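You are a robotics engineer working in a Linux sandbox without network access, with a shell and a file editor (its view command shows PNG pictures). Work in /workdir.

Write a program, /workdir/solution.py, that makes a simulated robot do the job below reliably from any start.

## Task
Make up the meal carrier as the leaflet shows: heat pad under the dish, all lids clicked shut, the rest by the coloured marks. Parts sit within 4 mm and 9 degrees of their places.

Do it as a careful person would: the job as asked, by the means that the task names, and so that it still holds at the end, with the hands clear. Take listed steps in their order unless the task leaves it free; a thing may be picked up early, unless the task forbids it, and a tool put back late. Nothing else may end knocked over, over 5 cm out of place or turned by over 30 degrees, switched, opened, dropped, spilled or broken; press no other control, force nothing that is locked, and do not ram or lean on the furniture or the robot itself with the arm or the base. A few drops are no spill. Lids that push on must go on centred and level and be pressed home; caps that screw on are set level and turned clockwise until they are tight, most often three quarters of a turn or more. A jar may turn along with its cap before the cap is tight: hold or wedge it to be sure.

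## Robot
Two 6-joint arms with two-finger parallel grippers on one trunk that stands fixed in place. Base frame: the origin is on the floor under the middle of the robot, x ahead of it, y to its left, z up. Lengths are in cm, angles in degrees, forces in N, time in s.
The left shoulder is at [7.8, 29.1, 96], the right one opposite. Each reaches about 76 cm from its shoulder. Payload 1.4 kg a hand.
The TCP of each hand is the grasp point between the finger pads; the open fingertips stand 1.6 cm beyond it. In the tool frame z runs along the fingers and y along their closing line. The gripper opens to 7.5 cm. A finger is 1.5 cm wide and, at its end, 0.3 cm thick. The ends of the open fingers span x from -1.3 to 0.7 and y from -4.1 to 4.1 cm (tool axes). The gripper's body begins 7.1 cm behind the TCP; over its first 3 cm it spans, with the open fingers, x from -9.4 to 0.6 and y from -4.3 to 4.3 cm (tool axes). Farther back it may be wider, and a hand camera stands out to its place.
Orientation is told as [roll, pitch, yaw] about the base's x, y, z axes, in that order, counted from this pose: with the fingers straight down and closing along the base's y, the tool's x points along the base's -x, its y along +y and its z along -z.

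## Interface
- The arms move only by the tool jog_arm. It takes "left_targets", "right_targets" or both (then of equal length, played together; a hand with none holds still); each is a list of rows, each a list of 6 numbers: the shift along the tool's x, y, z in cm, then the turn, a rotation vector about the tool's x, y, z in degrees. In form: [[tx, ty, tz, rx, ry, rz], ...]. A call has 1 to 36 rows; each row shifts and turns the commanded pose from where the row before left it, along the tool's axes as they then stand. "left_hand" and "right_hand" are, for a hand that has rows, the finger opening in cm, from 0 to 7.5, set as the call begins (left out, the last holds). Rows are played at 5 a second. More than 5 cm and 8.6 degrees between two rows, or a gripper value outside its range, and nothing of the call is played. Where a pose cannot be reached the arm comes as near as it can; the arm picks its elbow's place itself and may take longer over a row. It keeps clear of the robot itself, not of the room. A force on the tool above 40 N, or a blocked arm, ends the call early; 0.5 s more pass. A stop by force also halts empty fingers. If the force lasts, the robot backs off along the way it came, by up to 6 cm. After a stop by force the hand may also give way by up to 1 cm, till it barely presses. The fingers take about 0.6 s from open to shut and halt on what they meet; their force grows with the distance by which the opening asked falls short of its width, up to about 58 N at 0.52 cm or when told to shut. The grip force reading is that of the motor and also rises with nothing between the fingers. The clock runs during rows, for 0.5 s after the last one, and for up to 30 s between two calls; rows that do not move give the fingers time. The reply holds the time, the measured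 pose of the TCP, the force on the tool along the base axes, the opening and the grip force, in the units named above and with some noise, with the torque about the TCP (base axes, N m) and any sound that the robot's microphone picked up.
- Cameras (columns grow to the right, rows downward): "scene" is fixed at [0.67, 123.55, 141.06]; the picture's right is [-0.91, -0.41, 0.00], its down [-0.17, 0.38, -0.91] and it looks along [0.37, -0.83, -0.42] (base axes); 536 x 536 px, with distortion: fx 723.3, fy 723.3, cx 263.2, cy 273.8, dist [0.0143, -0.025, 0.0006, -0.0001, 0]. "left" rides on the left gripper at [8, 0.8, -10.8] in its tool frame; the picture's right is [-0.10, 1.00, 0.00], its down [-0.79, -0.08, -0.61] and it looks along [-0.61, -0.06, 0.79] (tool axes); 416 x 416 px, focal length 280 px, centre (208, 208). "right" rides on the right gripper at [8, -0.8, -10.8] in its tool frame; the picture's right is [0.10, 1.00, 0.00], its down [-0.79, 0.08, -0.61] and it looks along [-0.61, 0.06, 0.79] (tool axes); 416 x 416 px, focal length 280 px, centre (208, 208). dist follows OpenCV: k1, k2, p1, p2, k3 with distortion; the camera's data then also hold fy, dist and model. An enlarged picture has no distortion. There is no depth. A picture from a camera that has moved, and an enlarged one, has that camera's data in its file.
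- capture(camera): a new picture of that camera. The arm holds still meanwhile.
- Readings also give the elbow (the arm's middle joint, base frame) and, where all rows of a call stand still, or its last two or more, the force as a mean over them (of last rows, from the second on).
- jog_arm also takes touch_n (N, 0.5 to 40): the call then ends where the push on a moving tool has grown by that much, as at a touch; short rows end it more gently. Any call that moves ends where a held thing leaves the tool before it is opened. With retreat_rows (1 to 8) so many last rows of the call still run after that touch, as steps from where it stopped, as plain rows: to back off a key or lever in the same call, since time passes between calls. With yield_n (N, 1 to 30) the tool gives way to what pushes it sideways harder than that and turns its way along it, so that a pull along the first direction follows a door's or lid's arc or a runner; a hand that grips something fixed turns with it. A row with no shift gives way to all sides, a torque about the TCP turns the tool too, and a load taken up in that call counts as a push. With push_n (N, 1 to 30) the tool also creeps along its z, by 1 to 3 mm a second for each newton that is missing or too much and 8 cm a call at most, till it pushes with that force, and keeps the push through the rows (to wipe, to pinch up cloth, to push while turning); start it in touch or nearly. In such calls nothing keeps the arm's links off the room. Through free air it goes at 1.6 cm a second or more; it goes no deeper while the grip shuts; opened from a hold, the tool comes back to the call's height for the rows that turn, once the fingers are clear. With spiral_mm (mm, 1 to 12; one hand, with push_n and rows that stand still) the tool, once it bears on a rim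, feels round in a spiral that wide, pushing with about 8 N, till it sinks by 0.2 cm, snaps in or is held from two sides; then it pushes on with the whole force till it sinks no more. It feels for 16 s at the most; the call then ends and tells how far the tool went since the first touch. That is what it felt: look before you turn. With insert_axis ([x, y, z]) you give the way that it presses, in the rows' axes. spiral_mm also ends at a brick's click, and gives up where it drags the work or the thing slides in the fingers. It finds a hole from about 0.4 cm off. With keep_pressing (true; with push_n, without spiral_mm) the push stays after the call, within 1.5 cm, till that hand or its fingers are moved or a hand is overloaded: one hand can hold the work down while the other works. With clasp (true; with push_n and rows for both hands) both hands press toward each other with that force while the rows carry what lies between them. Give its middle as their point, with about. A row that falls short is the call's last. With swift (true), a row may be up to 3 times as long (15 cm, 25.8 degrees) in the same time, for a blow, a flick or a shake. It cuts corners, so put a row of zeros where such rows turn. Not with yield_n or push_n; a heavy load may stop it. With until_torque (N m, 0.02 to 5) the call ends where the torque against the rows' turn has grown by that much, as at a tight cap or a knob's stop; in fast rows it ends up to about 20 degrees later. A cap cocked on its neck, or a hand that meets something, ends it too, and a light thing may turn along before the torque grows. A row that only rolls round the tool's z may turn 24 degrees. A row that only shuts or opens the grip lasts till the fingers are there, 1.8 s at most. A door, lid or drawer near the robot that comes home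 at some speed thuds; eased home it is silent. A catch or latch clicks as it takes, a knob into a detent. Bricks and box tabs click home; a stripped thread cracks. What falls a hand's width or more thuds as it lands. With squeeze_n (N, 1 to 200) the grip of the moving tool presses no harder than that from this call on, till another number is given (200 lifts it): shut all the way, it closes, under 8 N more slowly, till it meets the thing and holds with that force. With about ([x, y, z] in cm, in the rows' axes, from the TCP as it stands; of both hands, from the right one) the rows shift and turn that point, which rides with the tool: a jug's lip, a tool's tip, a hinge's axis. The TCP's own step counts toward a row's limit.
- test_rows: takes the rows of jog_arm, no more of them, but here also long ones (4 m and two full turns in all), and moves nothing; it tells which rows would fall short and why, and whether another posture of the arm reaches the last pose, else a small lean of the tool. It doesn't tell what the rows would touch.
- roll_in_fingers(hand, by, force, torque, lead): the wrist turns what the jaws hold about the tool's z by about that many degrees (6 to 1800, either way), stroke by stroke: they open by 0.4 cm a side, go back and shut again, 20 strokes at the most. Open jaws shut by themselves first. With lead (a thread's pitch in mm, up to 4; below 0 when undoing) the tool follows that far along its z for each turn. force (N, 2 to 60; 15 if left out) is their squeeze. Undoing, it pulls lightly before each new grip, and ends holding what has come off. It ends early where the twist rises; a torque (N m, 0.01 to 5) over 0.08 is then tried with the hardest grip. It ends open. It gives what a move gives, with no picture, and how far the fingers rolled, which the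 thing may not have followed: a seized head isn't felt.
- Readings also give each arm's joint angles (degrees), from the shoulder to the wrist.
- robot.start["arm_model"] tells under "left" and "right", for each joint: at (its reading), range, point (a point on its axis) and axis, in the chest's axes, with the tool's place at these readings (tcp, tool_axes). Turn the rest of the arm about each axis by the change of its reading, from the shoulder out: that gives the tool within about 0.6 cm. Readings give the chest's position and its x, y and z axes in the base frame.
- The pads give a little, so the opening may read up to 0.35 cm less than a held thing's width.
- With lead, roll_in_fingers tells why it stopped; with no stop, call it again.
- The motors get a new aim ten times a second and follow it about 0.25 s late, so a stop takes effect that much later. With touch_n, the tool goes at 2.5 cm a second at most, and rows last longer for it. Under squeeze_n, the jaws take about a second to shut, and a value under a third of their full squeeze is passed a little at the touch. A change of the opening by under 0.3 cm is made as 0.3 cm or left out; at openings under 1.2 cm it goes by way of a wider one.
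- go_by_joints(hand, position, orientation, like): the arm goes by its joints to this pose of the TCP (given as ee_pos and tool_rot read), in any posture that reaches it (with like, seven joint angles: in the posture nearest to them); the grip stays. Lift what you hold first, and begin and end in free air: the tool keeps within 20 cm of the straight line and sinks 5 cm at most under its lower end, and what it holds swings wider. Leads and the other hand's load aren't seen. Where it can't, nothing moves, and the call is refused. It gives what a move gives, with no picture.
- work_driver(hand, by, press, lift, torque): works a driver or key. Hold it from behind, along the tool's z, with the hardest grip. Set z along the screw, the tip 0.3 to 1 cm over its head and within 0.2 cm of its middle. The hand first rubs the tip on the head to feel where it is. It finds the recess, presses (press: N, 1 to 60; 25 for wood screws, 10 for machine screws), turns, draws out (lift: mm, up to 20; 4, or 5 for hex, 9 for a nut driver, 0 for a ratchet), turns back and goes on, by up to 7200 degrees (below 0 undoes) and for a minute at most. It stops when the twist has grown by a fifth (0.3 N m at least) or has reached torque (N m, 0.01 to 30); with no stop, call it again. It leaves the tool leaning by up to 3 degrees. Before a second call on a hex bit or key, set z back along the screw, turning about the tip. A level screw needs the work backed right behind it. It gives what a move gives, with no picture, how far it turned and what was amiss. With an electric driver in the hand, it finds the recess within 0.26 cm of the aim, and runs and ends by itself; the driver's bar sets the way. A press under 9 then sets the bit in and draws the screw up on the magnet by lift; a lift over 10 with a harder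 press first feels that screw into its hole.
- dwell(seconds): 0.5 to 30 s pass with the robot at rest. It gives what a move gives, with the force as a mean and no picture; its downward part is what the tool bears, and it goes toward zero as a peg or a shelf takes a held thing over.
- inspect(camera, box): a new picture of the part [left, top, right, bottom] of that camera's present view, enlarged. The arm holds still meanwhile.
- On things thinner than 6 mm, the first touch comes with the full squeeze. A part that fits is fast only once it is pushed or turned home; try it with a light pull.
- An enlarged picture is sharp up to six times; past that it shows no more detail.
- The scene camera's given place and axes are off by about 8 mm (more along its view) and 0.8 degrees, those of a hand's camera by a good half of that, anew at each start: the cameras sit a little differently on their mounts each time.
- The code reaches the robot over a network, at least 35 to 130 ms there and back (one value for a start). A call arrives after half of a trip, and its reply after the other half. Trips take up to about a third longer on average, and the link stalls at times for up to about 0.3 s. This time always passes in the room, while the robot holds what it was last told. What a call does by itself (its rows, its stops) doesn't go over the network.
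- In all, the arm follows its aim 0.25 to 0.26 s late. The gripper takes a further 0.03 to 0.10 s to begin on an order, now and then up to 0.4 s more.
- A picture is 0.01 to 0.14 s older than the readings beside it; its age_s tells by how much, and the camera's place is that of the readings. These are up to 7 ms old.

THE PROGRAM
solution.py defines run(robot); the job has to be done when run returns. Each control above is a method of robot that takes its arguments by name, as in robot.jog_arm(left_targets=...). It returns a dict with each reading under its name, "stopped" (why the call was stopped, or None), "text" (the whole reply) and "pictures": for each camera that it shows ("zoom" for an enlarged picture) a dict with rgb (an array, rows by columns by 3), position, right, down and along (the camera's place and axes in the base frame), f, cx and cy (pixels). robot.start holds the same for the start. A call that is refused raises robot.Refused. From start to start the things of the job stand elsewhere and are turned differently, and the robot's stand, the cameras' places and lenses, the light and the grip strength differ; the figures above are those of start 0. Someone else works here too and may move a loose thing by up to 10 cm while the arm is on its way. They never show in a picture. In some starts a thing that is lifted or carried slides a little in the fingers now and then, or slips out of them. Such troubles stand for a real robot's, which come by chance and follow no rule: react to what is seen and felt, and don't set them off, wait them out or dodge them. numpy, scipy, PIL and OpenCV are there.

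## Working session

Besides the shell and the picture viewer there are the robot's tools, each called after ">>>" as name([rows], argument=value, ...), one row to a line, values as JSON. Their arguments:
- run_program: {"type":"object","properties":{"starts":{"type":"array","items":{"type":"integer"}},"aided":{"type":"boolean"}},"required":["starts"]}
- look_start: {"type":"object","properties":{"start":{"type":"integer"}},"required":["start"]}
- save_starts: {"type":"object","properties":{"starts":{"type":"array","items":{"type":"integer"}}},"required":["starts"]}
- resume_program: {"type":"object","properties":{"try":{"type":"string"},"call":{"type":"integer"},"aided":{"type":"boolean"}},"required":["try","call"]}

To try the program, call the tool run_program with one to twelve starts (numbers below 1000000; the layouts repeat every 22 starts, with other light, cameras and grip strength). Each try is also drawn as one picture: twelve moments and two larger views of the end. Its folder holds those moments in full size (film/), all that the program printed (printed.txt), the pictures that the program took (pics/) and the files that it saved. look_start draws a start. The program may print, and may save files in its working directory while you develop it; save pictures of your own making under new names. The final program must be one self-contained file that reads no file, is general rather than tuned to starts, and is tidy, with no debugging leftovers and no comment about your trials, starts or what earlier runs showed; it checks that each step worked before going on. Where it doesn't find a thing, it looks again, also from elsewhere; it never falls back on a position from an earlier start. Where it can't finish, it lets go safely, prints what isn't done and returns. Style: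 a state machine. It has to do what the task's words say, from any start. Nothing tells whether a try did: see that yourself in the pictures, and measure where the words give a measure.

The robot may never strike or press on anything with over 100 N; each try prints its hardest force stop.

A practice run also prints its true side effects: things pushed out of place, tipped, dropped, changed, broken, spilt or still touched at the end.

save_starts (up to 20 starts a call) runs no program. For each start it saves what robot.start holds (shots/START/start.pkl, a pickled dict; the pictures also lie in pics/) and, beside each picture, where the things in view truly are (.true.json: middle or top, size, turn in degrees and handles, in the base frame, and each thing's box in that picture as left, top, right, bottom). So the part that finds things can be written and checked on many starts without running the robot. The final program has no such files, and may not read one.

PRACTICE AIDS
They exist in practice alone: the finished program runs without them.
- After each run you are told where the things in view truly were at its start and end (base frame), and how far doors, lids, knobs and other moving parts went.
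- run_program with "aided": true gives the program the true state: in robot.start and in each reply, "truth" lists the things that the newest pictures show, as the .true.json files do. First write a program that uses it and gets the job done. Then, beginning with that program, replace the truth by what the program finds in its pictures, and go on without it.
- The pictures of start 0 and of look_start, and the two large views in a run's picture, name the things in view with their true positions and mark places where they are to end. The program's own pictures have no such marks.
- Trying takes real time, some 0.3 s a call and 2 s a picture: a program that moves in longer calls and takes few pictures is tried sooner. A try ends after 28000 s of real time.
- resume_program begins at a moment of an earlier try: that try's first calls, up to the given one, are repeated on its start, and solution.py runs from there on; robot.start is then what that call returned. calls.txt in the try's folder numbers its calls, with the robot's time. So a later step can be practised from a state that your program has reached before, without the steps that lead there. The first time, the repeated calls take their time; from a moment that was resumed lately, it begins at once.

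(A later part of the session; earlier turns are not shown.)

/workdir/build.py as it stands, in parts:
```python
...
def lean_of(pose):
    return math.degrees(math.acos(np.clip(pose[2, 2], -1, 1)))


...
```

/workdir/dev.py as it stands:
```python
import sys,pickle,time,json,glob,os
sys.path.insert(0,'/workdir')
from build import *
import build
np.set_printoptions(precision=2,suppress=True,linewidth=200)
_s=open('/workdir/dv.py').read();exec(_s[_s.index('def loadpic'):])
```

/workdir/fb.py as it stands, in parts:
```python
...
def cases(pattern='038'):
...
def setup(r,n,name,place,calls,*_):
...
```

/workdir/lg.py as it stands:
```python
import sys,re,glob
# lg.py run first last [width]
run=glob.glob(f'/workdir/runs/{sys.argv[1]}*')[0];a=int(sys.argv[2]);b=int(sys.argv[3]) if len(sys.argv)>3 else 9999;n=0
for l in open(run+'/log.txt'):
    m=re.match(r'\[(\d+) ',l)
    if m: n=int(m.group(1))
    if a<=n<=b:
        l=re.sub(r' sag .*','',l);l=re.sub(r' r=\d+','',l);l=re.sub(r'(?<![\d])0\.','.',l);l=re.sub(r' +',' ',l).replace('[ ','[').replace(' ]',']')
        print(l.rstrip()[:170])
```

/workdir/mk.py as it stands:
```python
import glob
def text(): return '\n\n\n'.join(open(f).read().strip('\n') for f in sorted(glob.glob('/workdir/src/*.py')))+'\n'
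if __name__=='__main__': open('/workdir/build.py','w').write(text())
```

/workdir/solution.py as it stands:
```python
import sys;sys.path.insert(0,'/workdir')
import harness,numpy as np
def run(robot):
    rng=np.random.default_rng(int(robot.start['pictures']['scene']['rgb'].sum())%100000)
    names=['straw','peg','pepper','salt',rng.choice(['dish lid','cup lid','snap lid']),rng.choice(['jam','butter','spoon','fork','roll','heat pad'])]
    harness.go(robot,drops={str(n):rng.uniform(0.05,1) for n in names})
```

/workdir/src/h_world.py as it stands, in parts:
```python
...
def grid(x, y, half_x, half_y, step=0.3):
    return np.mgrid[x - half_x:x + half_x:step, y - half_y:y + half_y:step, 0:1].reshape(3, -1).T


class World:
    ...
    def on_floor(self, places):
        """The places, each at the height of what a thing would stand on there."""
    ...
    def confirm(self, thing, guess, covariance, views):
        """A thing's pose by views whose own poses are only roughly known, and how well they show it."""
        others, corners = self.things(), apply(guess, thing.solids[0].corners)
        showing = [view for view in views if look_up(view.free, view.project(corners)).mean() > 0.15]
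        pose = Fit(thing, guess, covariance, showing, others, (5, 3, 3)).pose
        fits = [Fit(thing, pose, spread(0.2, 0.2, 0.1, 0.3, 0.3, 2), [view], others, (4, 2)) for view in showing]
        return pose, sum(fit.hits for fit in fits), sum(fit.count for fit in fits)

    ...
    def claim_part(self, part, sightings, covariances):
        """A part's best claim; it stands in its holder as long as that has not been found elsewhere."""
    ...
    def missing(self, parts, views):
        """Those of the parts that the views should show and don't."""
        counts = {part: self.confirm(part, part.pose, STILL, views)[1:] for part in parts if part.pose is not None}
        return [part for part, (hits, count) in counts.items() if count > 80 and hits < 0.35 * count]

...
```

```bash
cd /workdir && cat src/h_world.py
```

```text
# ---------------------------------------------------------------- what is where

class Unfinished(Exception):
    """The job can't go on."""


LEVEL = spread(0.6, 0.6, 0.05, 0.2, 0.2, 8)
STILL = spread(0.15, 0.15, 0.05, 0.5, 0.5, 2)
ASKEW = spread(0.6, 0.6, 0.5, 10, 10, 8)


def grid(x, y, half_x, half_y, step=0.3):
    return np.mgrid[x - half_x:x + half_x:step, y - half_y:y + half_y:step, 0:1].reshape(3, -1).T


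class World:
    """The arms, the things on the table, and the looking that keeps their poses up to date."""

    def __init__(self, robot):
        self.arms = [Arm(robot, "left"), Arm(robot, "right")]
        self.arms[0].partner, self.arms[1].partner = self.arms[::-1]
        self.side = SideCamera(robot)
        self.carrier = make_carrier()
        self.parts = make_parts(self.carrier)
        self.trays = [make_tray(), make_tray()]
        self.leaflet = make_leaflet()

    def things(self, *but):
        stands = [part.stand for part in self.parts if part.stand]
        return [thing for thing in [self.carrier, self.leaflet] + self.trays + stands + self.parts
                if thing.pose is not None and thing not in but]

    def colour_balance(self, views):
        """The gains that give the carrier's top its known grey in these views."""
        top = grid(0, 0, 12, 17, 1)
        top = top[self.carrier.distance(top - (0, 0, 0.7)) < -0.69]
        pixels = [view.project(top) for view in views]
        greys = [look_up(view.rgb, spots)[look_up(view.free, spots) > 0.9] for view, spots in zip(views, pixels)]
        return np.array(GREY) / np.median(np.vstack(greys), axis=0)

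    def find_carrier(self, arm):
        """Sets the arm's place in the world from its picture of the whole carrier; says whether it was one."""
        view = arm.view()
        ahead = view.pose[:2, 3] + 22 * view.pose[:2, 2] / np.linalg.norm(view.pose[:2, 2])
        guess = search_carrier(view, ahead, (arm.base @ arm.kin.shoulder)[2, 3] - np.arange(6, 27, 2))
        fit = Fit(self.carrier, guess, spread(2, 2, 2, 4, 4, 4), [view], reaches=(12, 9, 6, 4, 3, 2))
        if fit.hits < 250 or fit.quality < 0.6:
            return False
        arm.rebase(inverse(upright(fit.pose, fit.pose[2, 3])))
        return arm.register(arm.view(), self.carrier, [], (16, 12, 9, 6, 4, 3, 2, 2)).quality > 0.6

    def calibrate(self, arm):
        """Measures the camera's mount, the arm's place and errors, and the camera's colour cast."""
        side = arm.side
        pictures = [arm.robot.start["pictures"][arm.hand]]
        for y, yaw, tilt in ((28, 0, 10), (12, -20, 15), (0, -30, 15), (-10, -35, 15), (20, -10, 25), (5, -20, 5)):
            arm.move(hand_pose((35, side * y, 100), side * yaw, tilt))
            arm.photograph()
            pictures.append(arm.picture)
            if len(pictures) > 2 and arm.find_fingers(pictures) and self.find_carrier(arm):
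                break
        else:
            raise Unfinished("the carrier was not found")
        views = []
        for x, y, z, yaw, tilt, lean in ((-4, 10, 13, -15, 15, 0), (3, 6, 11, -25, 32, 0), (-3, -4, 11, -35, 20, 8),
                                         (-7, 5, 11, -80, 8, 0), (-2, 12, 13, -65, 22, -8), (-6, 2, 13, 10, 10, 0)):
            arm.move(hand_pose((x, side * y, z), side * yaw, tilt, side * lean))
            view = arm.photograph()
            if arm.register(view, self.carrier, [], (14, 9, 6, 4, 3, 2, 2, 2)).quality > 0.55:
                views.append(view)
        for bend in (27, 19, 11):
            poses = [hand_pose((x, side * 20, 10), side * -65, 25) for x in np.arange(-10, 16, 0.2)]
            arm.move(min(poses, key=lambda pose: abs(arm.solve(pose, 1)[ELBOW] - arm.kin.straight - bend)))
            arm.register(arm.photograph(), self.carrier, [], (16, 12, 9, 6, 4, 3, 2, 2))
        if len(views) < 3:
            raise Unfinished("the %s arm could not be calibrated" % arm.hand)
        arm.balance = self.colour_balance(views)

    def side_view(self, place, size):
        view = self.side.enlarge(place, size)
        for piece in self.arms[0].pieces() + self.arms[1].pieces():
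            view.cover(piece, int(250 / size))
        return view

    def calibrate_side(self):
        """Measures the side camera's place and colour cast; if it doesn't show the carrier, it is left unused."""
        self.side.pose = self.arms[0].base @ self.side.pose
        for size in (52, 80):
            view = self.side_view((0, 0, 0), size)
            fits = [Fit(self.carrier, guess, spread(3, 3, 3, 3, 3, 3), [view], reaches=(14, 10, 7, 5, 3, 2, 2, 2))
                    for guess in (search_carrier(view, (0, 0), np.arange(-3, 4)), np.eye(4))]
            fit = max(fits, key=lambda fit: fit.hits)
            if fit.hits > 150 and fit.quality > 0.55:
                view.pose = self.side.pose = inverse(fit.pose) @ self.side.pose
                self.side.balance, self.side.usable = self.colour_balance([view]), True
                return

    def follow_carrier(self, pose):
        """Makes the carrier's new pose the world frame; what is not on it stays behind."""
        change = inverse(pose)
        for thing in self.things(self.carrier):
            if np.any(np.abs(thing.pose[:2, 3]) > (13, 18)):
                thing.pose = change @ thing.pose
        for arm in self.arms:
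            arm.rebase(change)
        self.side.pose = change @ self.side.pose

    def seek_carrier(self, view):
        """Looks whether the carrier has been moved."""
        others = [part for part in self.parts if part.done]
        stayed, moved = (Fit(self.carrier, guess, LEVEL, [view], others, (10, 7, 5, 3, 2, 2))
                         for guess in (np.eye(4), search_carrier(view, (0, 0), [0])))
        best = moved if moved.hits > 1.2 * stayed.hits else stayed
        if best.hits > 100 and best.quality > 0.45:
            self.follow_carrier(upright(best.pose, 0))

    def look(self, arm):
        """A view from the hand."""
        view = arm.photograph()
        fit = arm.register(view, self.carrier, self.things(), (8, 6, 4, 3, 2, 2))
        if fit.count > 120 and fit.quality < 0.45:
            self.seek_carrier(self.side_view((0, 0, 0), 64) if self.side.usable else view)
            view = arm.view()
            arm.register(view, self.carrier, self.things(), (16, 12, 8, 6, 4, 3, 2, 2))
        return view

    def look_twice(self, arm, place):
        """A view from the hand, and one from the side on a place over the carrier."""
        near = self.look(arm)
        if not self.side.usable:
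            return [near]
        side = self.side_view(place, 24)
        fit = Fit(self.carrier, np.eye(4), spread(0.1, 0.1, 0.02, 0.02, 0.02, 0.2), [side], self.things(), (6, 4, 2, 2))
        if fit.hits > 60 and fit.quality > 0.45:
            side.pose = self.side.pose = inverse(fit.pose) @ self.side.pose
        return [near, side]

    def nearest_arm(self, place):
        return min(self.arms, key=lambda arm: np.linalg.norm((arm.base @ arm.kin.shoulder)[:2, 3] - place))

    def views_on(self, arm, place):
        """Views from above on the table round a place."""
        outward = np.asarray(place[:2]) - (arm.base @ arm.kin.shoulder)[:2, 3]
        views = []
        for swing, back, tilt in ((30, 6, 15), (0, 13, 8), (-35, 6, 15)):
            yaw = math.degrees(math.atan2(outward[1], outward[0])) + arm.side * swing
            position = apply(shift(*place[:2]) @ turn("z", yaw), (-min(back, np.linalg.norm(outward) - 26), 0, 16))
            arm.follow(route(arm, hand_pose(position, yaw, tilt), self.things()), grip=OPEN)
            views.append(self.look(arm))
        return views

    def survey_views(self, arm):
        views = []
        for x, y, z, yaw, tilt in ((-10, 30, 16, 0, 3), (0, 29, 15, 10, 20), (3, 38, 15, 0, 22), (-3, 36, 15, -45, 15)):
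            arm.move(hand_pose((x, arm.side * y, z), arm.side * yaw, tilt))
            views.append(self.look(arm))
        return views

    def park(self, arm):
        """Takes the arm out of the other's way, and out of the side camera's view."""
        arm.follow(route(arm, arm.base @ arm.rest, self.things()))

    def on_floor(self, places):
        """The places, each at the height of what a thing would stand on there."""
        places = np.c_[places[:, :2], np.full(len(places), TABLE)]
        for floor, height in [(tray, TRAY_FLOOR) for tray in self.trays] + [(self.carrier, 0)]:
            if floor.pose is not None:
                local, body = np.abs(apply(inverse(floor.pose), places)), floor.solids[0]
                places[(local[:, 0] < body.half_x) & (local[:, 1] < body.half_y), 2] = height
        return places

    def is_free(self, thing, pose):
        """Whether no known part is in the way of the thing at this pose."""
        if thing in self.trays:
            return True
        balls = thing_cloud(thing, pose)
        balls = np.vstack([balls, (balls + balls.mean(axis=0)) / 2])
        others = self.things(self.carrier, self.leaflet, thing, *self.trays, *thing.belongings())
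        return all(other.distance(balls[:, :3]).min() > -0.35 for other in others)

    def confirm(self, thing, guess, covariance, views):
        """A thing's pose by views whose own poses are only roughly known, and how well they show it."""
        others, corners = self.things(), apply(guess, thing.solids[0].corners)
        showing = [view for view in views if look_up(view.free, view.project(corners)).mean() > 0.15]
        pose = Fit(thing, guess, covariance, showing, others, (5, 3, 3)).pose
        fits = [Fit(thing, pose, spread(0.2, 0.2, 0.1, 0.3, 0.3, 2), [view], others, (4, 2)) for view in showing]
        return pose, sum(fit.hits for fit in fits), sum(fit.count for fit in fits)

    def claim(self, thing, views, found, covariances=(LEVEL,)):
        """Of the poses that a search has found, the best with its merit; that is 0 if the views don't bear it out."""
        claims, tried = [(0, None)], []
        for score, guess in found:
            if score < found[0][0] / 2 or len(tried) == 4:
                break
            if any(np.linalg.norm(guess[:3, 3] - place) < 1.5 for place in tried) or not self.is_free(thing, guess):
                continue
            tried.append(guess[:3, 3])
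            for covariance, alias in itertools.product(covariances, thing.aliases):
                pose, hits, count = self.confirm(thing, guess @ alias, covariance, views)
                quality = hits / max(count, 40) - 0.1 * (covariance is not LEVEL)
                sunk = thing_cloud(thing, pose)[:, 2].min() < TABLE - 0.45
                if quality > 0.55 and score * quality > thing.least_merit and not sunk:
                    claims.append((score * quality, self.right_way_round(thing, pose, views) if thing.head else pose))
        return max(claims, key=lambda claim: claim[0])

    def right_way_round(self, thing, pose, views):
        """Cutlery is found by its handle; of the two ways in which that can lie, the one that shows the head."""
        def evidence(way):
            places = grid(*way[:2, 3], 0.3, 0.3, 0.1) + (0, 0, way[2, 3])
            return search(thing.head, views, places, [shift(*-way[:3, 3]) @ way])[0][0]

        return max((pose, pose @ shift(*2 * thing.tint.at) @ turn("z", 180)), key=evidence)

    def claim_level(self, thing, views, places, covariances=(LEVEL,)):
        found = search(thing, views, places, level_orientations(thing), self.things())
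        return self.claim(thing, views, found, covariances)

    def claim_fallen(self, part, views, place):
        """How sure a dropped part's pose is, and that pose: in its seat, leaning, on other things or on its side."""
        floor, seat = self.on_floor(grid(*place, 12, 12, 0.4)), part.host.pose @ part.seat
        seated, hits, count = self.confirm(part, seat, STILL, views)
        if hits > max(100, 0.66 * count):
            return 1, seated
        middles = np.vstack([floor + (0, 0, height) for height in np.arange(0.4, 9, 0.4)])
        room = np.min([middles[:, 2] - TABLE] + [thing.distance(middles) for thing in self.things()], axis=0)
        middles = middles[(room > 0.25) & (room < min(part.height / 2, 1.5) + 1.5)]
        searches = [(middles, (0, 20) if part.period else (0, 20, 40), ASKEW)]
        if not part.period and not part.snaps:
            searches += [(floor + (0, 0, part.holds[0].width / 2), (90,), LEVEL), (middles, (75, 90, 105), ASKEW)]

        def possible(pose):
            miss = (pose - seat)[:3, 3]
            clear = self.is_free(part, pose) and self.leaflet.distance(apply(pose, part.tint.middle[None]))[0] > 1
            return clear and (miss[2] > -0.5 or math.hypot(*miss[:2]) > 2)

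        claims = []
        for places, leans, covariance in searches:
            found = search(part, views, places, leaning_orientations(part, leans))[:200]
            claims.append(self.claim(part, views, [item for item in found if possible(item[1])], (covariance,)))
        merit, pose = max(claims, key=lambda claim: claim[0])
        _, hits, count = self.confirm(part, pose, STILL, views) if merit else (None, 0, 0)
        return hits / max(count, 40), pose

    def claim_part(self, part, sightings, covariances):
        """A part's best claim; it stands in its holder as long as that has not been found elsewhere."""
        thing, foot, seats = part, 0, []
        if part.stand and part.stand.pose is None:
            stand = part.stand
            thing = Thing(part.name, part.solids + stand.solids, part.lines + stand.lines, tint=stand.tint)
            foot = stand.solids[0].low
        elif part.tries:
            seats = [part.host.pose @ part.seat] + ([part.stand.pose] if part.stand else [])
            seats = [apply(seat, (*part.tint.at, 0)) for seat in seats]
        return max((self.claim_level(thing, views, np.vstack([places - (0, 0, foot)] + seats), covariances)
                    for views, places in sightings), key=lambda claim: claim[0])

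    def recognise(self, sightings, covariances=(LEVEL,)):
        """Finds the parts that have no pose, the surest first. A sighting is some views and the places they show."""
        while True:
            claims = {part: self.claim_part(part, sightings, covariances) for part in self.parts if part.pose is None}
            found = False
            for part, (merit, pose) in sorted(claims.items(), key=lambda item: -item[1][0]):
                if merit and self.is_free(part, pose):
                    part.pose, found = pose, True
                    if part.stand and part.stand.pose is None:
                        part.stand.pose = pose.copy()
            if not found:
                return

    def missing(self, parts, views):
        """Those of the parts that the views should show and don't."""
        counts = {part: self.confirm(part, part.pose, STILL, views)[1:] for part in parts if part.pose is not None}
        return [part for part, (hits, count) in counts.items() if count > 80 and hits < 0.35 * count]

    def survey(self, arm, views):
        """Finds the tray on the arm's side, and gives the sighting of it."""
        tray = self.trays[self.arms.index(arm)]
        tray.pose = None
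        tray.pose = self.claim_level(tray, views, grid(0, arm.side * 34, 7, 6, 0.4) + (0, 0, TABLE))[1]
        return views, self.on_floor(grid(0, arm.side * 35, 17, 16))

    def spare_spots(self, part):
        """Free poses in which a round part can be set down for a new grip; a toppled one stays on its side."""
        if is_toppled(part.pose):
            lying = shift(z=part.holds[0].width / 2) @ turn("y", 90) @ shift(z=-part.height / 2)
            places = self.on_floor(np.array([(x, y) for x in (-8, -2) for y in (-30, 30)]))
            spots = [shift(*place) @ turn("z", yaw) @ lying for place in places for yaw in range(0, 360, 45)]
            return [spot for spot in spots if self.is_free(part, spot)]
        spots = [shift(*ROUND_POCKETS[name][1]) for name in ("jam", "butter") if not part.period and not part.stand]
        return [spot for spot in spots if self.is_free(part, spot)][:1]

    def plan(self, part):
        """The next move for a part: into its seat, or to a spare spot from which it can be put there."""
        things, seat = self.things(part), part.host.pose @ part.seat

        def best(source, target, depth):
            ways = [Transfer(arm, part, source, target, things, depth) for arm in self.arms]
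            return min(ways, key=lambda way: way.cost + 1.5 * part.stops.count(way.arm.hand))

        transfer = best(part.pose, seat, part.depth)
        cost = transfer.cost
        for spot in self.spare_spots(part) if cost > 3.5 else ():
            onward = best(spot, seat, part.depth).cost + 0.5
            if onward < cost and (first := best(part.pose, spot, 0)).cost + onward < cost:
                transfer, cost = first, first.cost + onward
        if cost >= OUT_OF_REACH:
            raise Unfinished("the %s is out of reach" % part.name)
        return transfer
```

```bash
cd /workdir && cat src/i_job.py
```

```text
# ---------------------------------------------------------------- the job

FINGERTIP = shift(0.6, 0, 1.6)
RETRY_SHIFTS = [(0, 0), (0, 0.1), (0, 0), (0, -0.1), (0.1, 0), (-0.1, 0)]
SEARCH_PLACES = [(x, y) for y in (-34, 34, -16, 16, 0) for x in (6, -8)]


def loose_about(pose, pivot, *deviations):
    """The covariance of a pose that may shift along the pivot's axes and turn about them."""
    lever = np.kron(np.eye(2), pivot[:3, :3])
    lever[:3, 3:] = np.radians(np.cross(pivot[:3, :3].T, pose[:3, 3] - pivot[:3, 3])).T
    return lever @ spread(*deviations) @ lever.T


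class Job:
    """The state machine. Each state is a method that returns the next one."""

    def __init__(self, robot):
        self.world = World(robot)
        self.arm = self.part = self.transfer = self.held = self.source = self.goal = None
        self.reviews = self.stops = self.failures = 0
        self.surveyed = False

    def use(self, arm):
        if self.arm not in (None, arm):
            self.world.park(self.arm)
        self.arm = arm

    def survey(self):
        world, sightings = self.world, []
        for arm in world.arms:
            world.calibrate(arm)
            sightings.append(world.survey(arm, world.survey_views(arm)))
            world.park(arm)
        world.calibrate_side()
        world.recognise(sightings)
        lids = [part for part in world.parts if part.name == "snap lid" and part.pose is not None]
        for lid, pose in zip(lids, sorted((lid.pose for lid in lids), key=lambda pose: pose[1, 3])):
            lid.pose = pose
        self.surveyed = True
        return self.choose

    def choose(self):
        part = self.part = next((part for part in self.world.parts if not part.done), None)
        if part is None:
            return self.review
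        if part.pose is None:
            return self.find
        part.tries += 1
        if part.tries > 8:
            raise Unfinished("the %s could not be put in" % part.name)
        self.transfer = self.world.plan(part)
        self.use(self.transfer.arm)
        return self.approach

    def find(self):
        """Looks for the part round its last place, and then all over the table till it is seen for sure."""
        part, world = self.part, self.world
        places, claims = list(SEARCH_PLACES), [(0, None)]
        if part.last_place is not None:
            places = sorted(places + [part.last_place], key=lambda place: np.linalg.norm(part.last_place - place))
        for place in places:
            self.use(world.nearest_arm(place))
            views = world.views_on(self.arm, place)
            for gone in world.missing([other for other in world.parts if not other.done], views):
                gone.lose()
            for stand in world.missing([other.stand for other in world.parts if other.stand], views):
                stand.pose = None
            world.recognise([(views, world.on_floor(grid(*place, 13, 13)))], (LEVEL, ASKEW))
            if part.pose is not None:
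                return self.choose
            if part.last_place is not None:
                claims.append(world.claim_fallen(part, views, place))
            if claims[-1][0] > 0.72:
                break
        _, part.pose = max(claims, key=lambda claim: claim[0])
        if part.pose is None:
            raise Unfinished("the %s was not found" % part.name)
        return self.choose

    def lost(self):
        self.part.lose()
        return self.choose

    def grasp_pose(self):
        grip = self.transfer.grip
        _, pose = best_turn(self.arm, self.part, self.part.pose, grip.pose, grip.opening, self.world.things())
        return pose @ grip.pose

    def approach(self):
        """Looks at the part from just above it."""
        arm, part, grip = self.arm, self.part, self.transfer.grip
        above = shift(z=part.height - grip.hold.height + 1.6) @ self.grasp_pose()
        arm.follow(route(arm, above, self.world.things()), grip=grip.opening)
        view, expected = self.world.look(arm), part.pose
        fit = locate(part, expected, LEVEL if lean_of(expected) < 8 else ASKEW / 4, [view], self.world.things())
        if fit.quality < 0.5:
            return self.lost
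        part.pose = fit.pose
        if part.in_seat() and (part.snapped or not part.snaps):
            part.done = True
        moved = np.linalg.norm(difference(fit.pose, expected)[:3])
        moved += np.linalg.norm(difference(arm.tool, above)[:2]) / 3
        return self.choose if part.done or moved > 1.0 else self.grasp

    def grasp(self):
        arm, part, grip = self.arm, self.part, self.transfer.grip
        goal = self.grasp_pose()
        over = shift(z=part.height - grip.hold.height + 0.8) @ goal
        arm.follow(arm.path(arm.tool, over, 1.0) + arm.path(over, shift(z=0.1) @ goal, 1.0))
        arm.settle(TIP, goal @ TIP, 0.15, (-0.12, 0.22))
        self.held = inverse(arm.tool) @ goal @ inverse(grip.settled)
        self.held[1, 3] = inverse(grip.settled)[1, 3]
        self.source = arm.tool @ self.held
        arm.shut(part.squeeze)
        return self.lift if self.grips_well() else self.let_go

    def grips_well(self):
        width = self.transfer.grip.hold.width
        return 0.7 * width - 0.05 < self.arm.width < width + 0.5

    def see_held(self, views, slacks, twist=0, lean=0):
        """Measures how the part sits in the fingers; says whether it is there."""
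        frame = self.arm.tool
        guess = frame @ self.held
        for slack in slacks:
            loose = loose_about(guess, frame @ TIP, 0.3, 0.1, 0.3, 2 + twist / 3 + lean / 2, 5, 3 + twist / 2)
            loose[2, 2] += 0.5 ** 2
            fit = locate(self.part.squeezed, guess, slack ** 2 * loose, views, self.world.things(self.part))
            if fit.quality > 0.45:
                self.held, self.part.pose = inverse(frame) @ fit.pose, fit.pose
                return True
        return False

    def lift(self):
        arm, part, grip = self.arm, self.part, self.transfer.grip
        clear = part.stand.height if part.stand else 0
        for height in np.arange(0.8, clear + 0.5, 0.8):
            arm.creep(self.held, shift(z=height) @ self.source)
        for height in (2.5, 4.5):
            arm.move(shift(z=clear + height) @ self.source @ inverse(self.held), 1.2)
            part.pose = arm.tool @ self.held
            if self.see_held([self.world.look(arm)], (1, 2), abs(grip.twist), abs(grip.lean)):
                arm.heard = ""
                return self.carry
        return self.put_back if self.grips_well() else self.let_go

    def hover(self, pose, height):
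        """Takes the held part to above a pose."""
        goal = shift(z=height + 1.6 + SLIDE) @ pose @ inverse(self.held)
        self.arm.follow(route(self.arm, goal, self.world.things(self.part), thing_cloud(self.part, self.held)))
        self.part.pose = self.arm.tool @ self.held

    def put_back(self):
        """Sets down what the hand holds where it was taken."""
        self.part.stops.append(self.arm.hand)
        self.goal = self.source
        self.hover(self.source, self.part.stand.height if self.part.stand else 0)
        self.lower()
        return self.let_go

    def let_go(self):
        self.part.pose, self.held = self.arm.tool @ self.held, None
        self.arm.release(self.transfer.grip.opening)
        self.arm.rise(self.part.height + 1)
        return self.lost

    def carry(self):
        arm, part, transfer = self.arm, self.part, self.transfer
        _, goal = best_turn(arm, part, transfer.target, inverse(self.held), arm.width + 0.8,
                            self.world.things(part), transfer.depth)
        self.goal = shift(*RETRY_SHIFTS[part.misses % len(RETRY_SHIFTS)]) @ goal
        self.hover(self.goal, transfer.depth)
        return self.aim

    def measure(self, slacks):
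        """Measures the held part against its seat; says whether it is in the hand and near that."""
        part, host, world = self.part, self.part.host, self.world
        part.pose = self.arm.tool @ self.held
        views = world.look_twice(self.arm, part.pose[:3, 3])
        if not self.see_held(views, slacks) or np.linalg.norm(difference(self.goal, part.pose)[:2]) > 2.5:
            return False
        if self.transfer.depth and host is not world.carrier:
            fit = locate(host, host.pose, slacks[0] ** 2 * spread(0.2, 0.2, 0.03, 0.2, 0.2, 1.5), views, world.things())
            pose = host.within_seat(fit.pose if fit.quality > 0.5 else host.pose)
            self.goal, host.pose = pose @ inverse(host.pose) @ self.goal, pose
        return True

    def aim(self):
        """Brings the part to just above its seat: roughly, and after a second look finely."""
        depth, entry = self.transfer.depth, self.transfer.entry
        for rim, tolerance, slacks in [(depth, 0.15, (1, 2)), (entry, 0.06, (0.3, 1, 2))][:2 if depth else 1]:
            if not self.measure(slacks):
                return self.back_out
            if not self.arm.settle(self.held, shift(z=rim) @ self.goal, tolerance, (0.2, 0.65), self.turning()):
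                return self.back_out
        return self.insert

    def back_out(self):
        """Draws the part up for a new try."""
        self.part.misses += 1
        self.arm.rise(max(self.transfer.depth + 1.2 - self.height(), 0.5))
        if not self.grips_well():
            return self.let_go
        return self.carry if self.part.misses % 6 else self.put_back

    def turning(self):
        return self.part.bound if self.part.period else 0

    def height(self):
        return (self.arm.tool @ self.held)[2, 3] - self.goal[2, 3]

    def lower(self, careful=math.inf):
        """Goes down till the part stops; in short steps while it is higher than `careful`."""
        while self.height() > 0.08:
            step = min(0.8 if self.height() > careful else 1.6, self.height() + 0.3)
            if self.arm.creep(self.held, shift(z=self.height() - step) @ self.goal, self.turning()) > -0.15:
                break

    def insert(self):
        """Enters by the shoulder alone, whose way is sure, and goes on down till the part stops."""
        arm, entry = self.arm, self.transfer.entry
        for _ in range(3):
            if self.height() > entry - 0.12:
                arm.follow(arm.q + np.outer((0.5, 1), arm.slant(self.held)[1]) * (self.height() - entry + 0.35), False)
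        if self.part.loose and self.height() < entry - 0.12:
            arm.settle(self.held, self.goal, 0.08, (0, 0.22), self.turning())
        elif self.height() < entry + 0.1:
            self.lower(entry - 1)
        if self.height() > 0.28:
            return self.back_out
        return self.press if self.part.snaps and entry else self.release

    def push_home(self, carried):
        """Presses harder and harder till the lid clicks."""
        for force in (18, 27, 34):
            if "snap" not in self.arm.heard:
                self.arm.press(carried, force)
        self.part.snapped = "snap" in self.arm.heard

    def press(self):
        self.push_home(self.held)
        return self.release

    def release(self):
        arm, part = self.arm, self.part
        part.pose, self.held = arm.tool @ self.held, None
        arm.release(self.transfer.grip.hold.width + 0.9)
        arm.rise(part.height - self.transfer.grip.hold.height + 1.8)
        if self.transfer.depth:
            return self.check
        part.pose = self.goal
        return self.choose

    def check(self):
        """Looks whether the part has come to rest where it should."""
        part = self.part
        views, things = self.world.look_twice(self.arm, part.pose[:3, 3]), self.world.things()
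        seated = Fit(part, self.goal, spread(0.2, 0.2, 0.1 if part.snaps else 0.04, 0.3, 0.3, 2), views, things,
                     (6, 4, 3, 2, 2, 2), upright(part.pose, self.goal[2, 3]))
        free = seated if seated.quality > 0.75 else locate(part, part.pose, ASKEW / 4, views, things)
        best = seated if seated.quality > 0.8 * free.quality else free
        if best.quality < 0.45 and not part.snapped:
            return self.lost
        part.pose = best.pose if best.quality > 0.45 else self.goal
        part.done = part.snapped or part.in_seat() and not part.snaps
        return self.tamp if part.in_seat() and not part.done else self.choose

    def tamp(self):
        """Presses a lid that lies in place with both fingertips, to either side of its middle."""
        arm, part = self.arm, self.part
        goal = arm.tool @ FINGERTIP
        goal[:3, 3] = apply(part.pose, (0, 0, part.solids[0].high))
        arm.stay(1, grip=3.0)
        arm.settle(FINGERTIP, goal, 0.12, (0.1, 0.6))
        arm.creep(FINGERTIP, shift(z=-0.3) @ goal)
        self.push_home(FINGERTIP)
        arm.rise(3)
        part.done = part.snapped
        return self.choose

    def recover(self):
        """Goes on after a stopped move."""
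        if self.part:
            self.part.stops.append(self.arm.hand)
        if self.held is None:
            return self.choose
        self.part.snapped = self.part.snaps and "snap" in self.arm.heard
        if self.part.snapped:
            return self.release
        self.arm.stay(3)
        return self.back_out

    def review(self):
        """Looks over the whole carrier once more."""
        world = self.world
        self.reviews += 1
        for place in ((2, 8), (2, -9)) if self.reviews < 3 else ():
            self.use(world.nearest_arm(place))
            views = world.views_on(self.arm, place)
            for part in world.missing([part for part in world.parts if not part.snaps], views):
                part.lose()
        return self.finish if all(part.done for part in world.parts) else self.choose

    def finish(self):
        self.use(None)

    def give_up(self):
        if self.held is not None:
            self.put_back()
            self.let_go()
        return self.finish

    def abandon(self):
        if self.held is not None:
            self.arm.release(OPEN)

    def after(self, trouble):
        """The state that follows a trouble: the job goes on after a stopped move, and ends after anything else."""
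        self.stops += 1
        if isinstance(trouble, Interrupted) and self.surveyed and self.stops <= 20 and not self.failures:
            return self.recover
        print("Stopped: %s." % trouble)
        self.failures += 1
        return {1: self.give_up, 2: self.abandon}.get(self.failures)


def run(robot):
    job = Job(robot)
    state = job.survey
    while state:
        try:
            state = state()
        except (Interrupted, Unfinished, robot.Refused) as trouble:
            state = job.after(trouble)
    left = [part.name for part in job.world.parts if not part.done]
    print("Not done: %s." % ", ".join(left) if left else "The carrier is made up.")
```

```bash
cd /workdir && python3 mk.py && cp build.py solution.py && python3 -c "
from fb import *
C=cases('043')
for i,c in enumerate(C): print(i,c)
" && python3 lg.py 043_start87 440 480 | cut -c1-200
```

```text
0 ('043_start82', 136, 'dish lid', [-0.87, 10.61], [138, 140, 142], 0.846)
1 ('043_start82', 468, 'straw', [10.81, -21.77], [470, 472, 474], 0.844)
2 ('043_start82', 627, 'peg', [9.27, -31.06], [629, 631, 633], 0.0)
3 ('043_start83', 302, 'cup lid', [8.65, -12.31], [304, 306, 308], 0.711)
4 ('043_start83', 467, 'cup lid', [7.61, -20.45], [469, 471, 473], 0.624)
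5 ('043_start83', 642, 'cup lid', [7.4, -20.38], [644, 646, 648], 0.0)
6 ('043_start83', 661, 'cup lid', [7.84, -22.48], [663, 665, 667], 0.74)
7 ('043_start83', 778, 'cup lid', [7.07, -20.9], [780, 782, 784], 0.0)
8 ('043_start83', 990, 'butter', [3.18, -16.06], [992, 994, 996], 0.895)
9 ('043_start83', 1108, 'peg', [-1.69, -17.94], [1110, 1112, 1114], 0.892)
10 ('043_start83', 1244, 'salt', [8.87, -27.11], [1246, 1248, 1250], 0.873)
11 ('043_start84', 486, 'straw', [8.59, -12.14], [488, 490, 492], 0.0)
12 ('043_start84', 674, 'peg', [1.26, -21.78], [676, 678, 680], 0.0)
13 ('043_start84', 756, 'pepper', [13.19, -31.41], [758, 760, 762], 0.621)
14 ('043_start84', 795, 'pepper', [10.64, -30.14], [797, 799, 801], 0.866)
15 ('043_start84', 906, 'salt', [3.37, -14.63], [908, 910, 912], 0.883)
16 ('043_start85', 315, 'cup lid', [8.08, -16.64], [317, 319, 321], 0.726)
17 ('043_start85', 386, 'cup lid', [7.2, -22.8], [388, 390, 392], 0.728)
18 ('043_start85', 443, 'cup lid', [6.95, -23.01], [445, 447, 449], 0.752)
19 ('043_start85', 492, 'cup lid', [8.14, -22.3], [494, 496, 498], 0.741)
20 ('043_start85', 605, 'cup lid', [7.21, -22.18], [607, 609, 611], 0.0)
21 ('043_start85', 779, 'cup lid', [7.02, -22.37], [781, 783, 785], 0.0)
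22 ('043_start85', 901, 'cup lid', [7.12, -22.51], [903, 905, 907], 0.663)
23 ('043_start85', 950, 'cup lid', [8.11, -22.35], [952, 954, 956], 0.0)
24 ('043_start85', 1134, 'jam', [-3.25, -8.14], [1136, 1138, 1140], 0.0)
25 ('043_start85', 1156, 'jam', [-4.62, -8.21], [1158, 1160, 1162], 0.0)
26 ('043_start85', 1338, 'peg', [-3.19, -11.41], [1341, 1343, 1345], 0.0)
27 ('043_start85', 1484, 'pepper', [-0.95, -14.67], [1486, 1488, 1490], 0.89)
28 ('043_start85', 1547, 'salt', [2.98, -14.5], [1549, 1551, 1553], 0.768)
29 ('043_start85', 1580, 'salt', [0.08, -22.06], [1582, 1584, 1586], 0.868)
30 ('043_start85', 1610, 'salt', [1.64, -20.42], [1612, 1614, 1616], 0.84)
31 ('043_start85', 1637, 'salt', [2.97, -20.67], [1639, 1641, 1643], 0.822)
32 ('043_start85', 1668, 'salt', [1.07, -19.47], [1670, 1672, 1674], 0.861)
33 ('043_start85', 1695, 'salt', [3.76, -19.41], [1697, 1700, 1702], 0.839)
34 ('043_start85', 1722, 'salt', [3.73, -18.98], [1724, 1726, 1728], 0.853)
35 ('043_start85', 1750, 'salt', [1.31, -19.18], [1752, 1754, 1756], 0.814)
36 ('043_start86', 142, 'dish lid', [-0.49, 11.48], [144, 146, 148], 0.881)
37 ('043_start86', 432, 'straw', [8.84, -12.53], [434, 436, 438], 0.763)
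38 ('043_start86', 446, 'straw', [5.08, -19.97], [448, 450, 452], 0.802)
39 ('043_start86', 624, 'pepper', [-0.92, -14.79], [626, 628, 630], 0.881)
40 ('043_start86', 685, 'salt', [3.1, -14.57], [687, 689, 691], 0.792)
41 ('043_start87', 449, 'straw', [12.8, -38.95], [451, 453, 455], 0.0)
42 ('043_start87', 602, 'peg', [5.47, -26.48], [604, 606, 608], 0.591)
43 ('043_start87', 819, 'spoon', [-7.92, 6.77], [821, 823, 825], 0.0)
[442 t=851] carry straw
 FORCED DROP straw at [13.42 -41.83 3.31]
 INTERRUPTED forced drop
[445 t=856] recover straw
[446 t=857] back_out straw
 rise 3.64 -> [-.05 -.03 4.09] F [-7. . -4.] w .0
[447 t=860] let_go straw
 rise 14.50 -> [-7.4 .4 13.86] F [2. -. .] w 2.48
[449 t=866] lost straw
[449 t=866] find straw
 fallen straw at [12.8 -38.95] [451, 453, 455] merit .000 16s
 fallen straw at (6, -34) [457, 459, 461] merit .000 41s
 fallen straw at (-8, -34) [463, 465, 467] merit .000 3s
 fallen straw at (6, -16) [469, 471, 473] merit .000 138s
 fallen straw at (-8, -16) [475, 477, 479] merit .000 42s
 fallen straw at (6, 0) [482, 484, 486] merit .000 83s
 fallen straw at (-8, 0) [488, 490, 492] merit .000 49s
 fallen straw at (6, 16) [494, 496, 498] merit .000 39s
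 fallen straw at (-8, 16) [500, 502, 504] merit .000 27s
 fallen straw at (6, 34) [506, 508, 510] merit .000 10s
 fallen straw at (-8, 34) [512, 514, 516] merit .000 26s
 SKIPPED the straw was not found
== jam try 1 right cost 1.74 tilt 30 src lean 0 twist 0 lean 0 depth .8
```

```bash
cd /workdir && S=400 C=3 python3 pm.py 043_start87 451 453 455 457 459 461 && cat > q18.py <<'E'
from fb import *
C=cases('043')
W,p,views=setup(*C[41])
print('stand',None if p.stand.pose is None else p.stand.pose[:3,3], 'last',p.last_place,p.tries)
st=p.stand
for vs in (views, setup(*C[41][:4],[457,459,461])[2]):
    print('missing stand',W.confirm(st,st.pose,STILL,vs)[1:], W.missing([st],vs))
    for cov in (STILL,LEVEL,ASKEW):
        pose,h,c=W.confirm(p,st.pose,cov,vs);print(pose[:3,3].round(2),round(lean_of(pose),1),h,c)
    m,pose=W.claim_part(p,[(vs,W.on_floor(grid(*p.last_place,13,13)))],(LEVEL,ASKEW));print(m,None if pose is None else pose[:3,3])
E
python3 q18.py
```

```text
stand [ 13.3  -42.01  -3.1 ] last [ 12.8  -38.95] 1
missing stand (171, 198) []
[ 13.52 -41.9   -3.16] 1.7 179 613
[ 13.64 -41.96  -3.17] 0.4 192 621
[ 13.5  -41.81  -3.38] 3.5 206 600
0 None
missing stand (151, 168) []
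[ 13.48 -41.81  -3.2 ] 1.6 179 483
[ 13.45 -41.93  -3.23] 0.5 172 495
[ 14.16 -41.75  -3.49] 3.6 187 494
0 None
```

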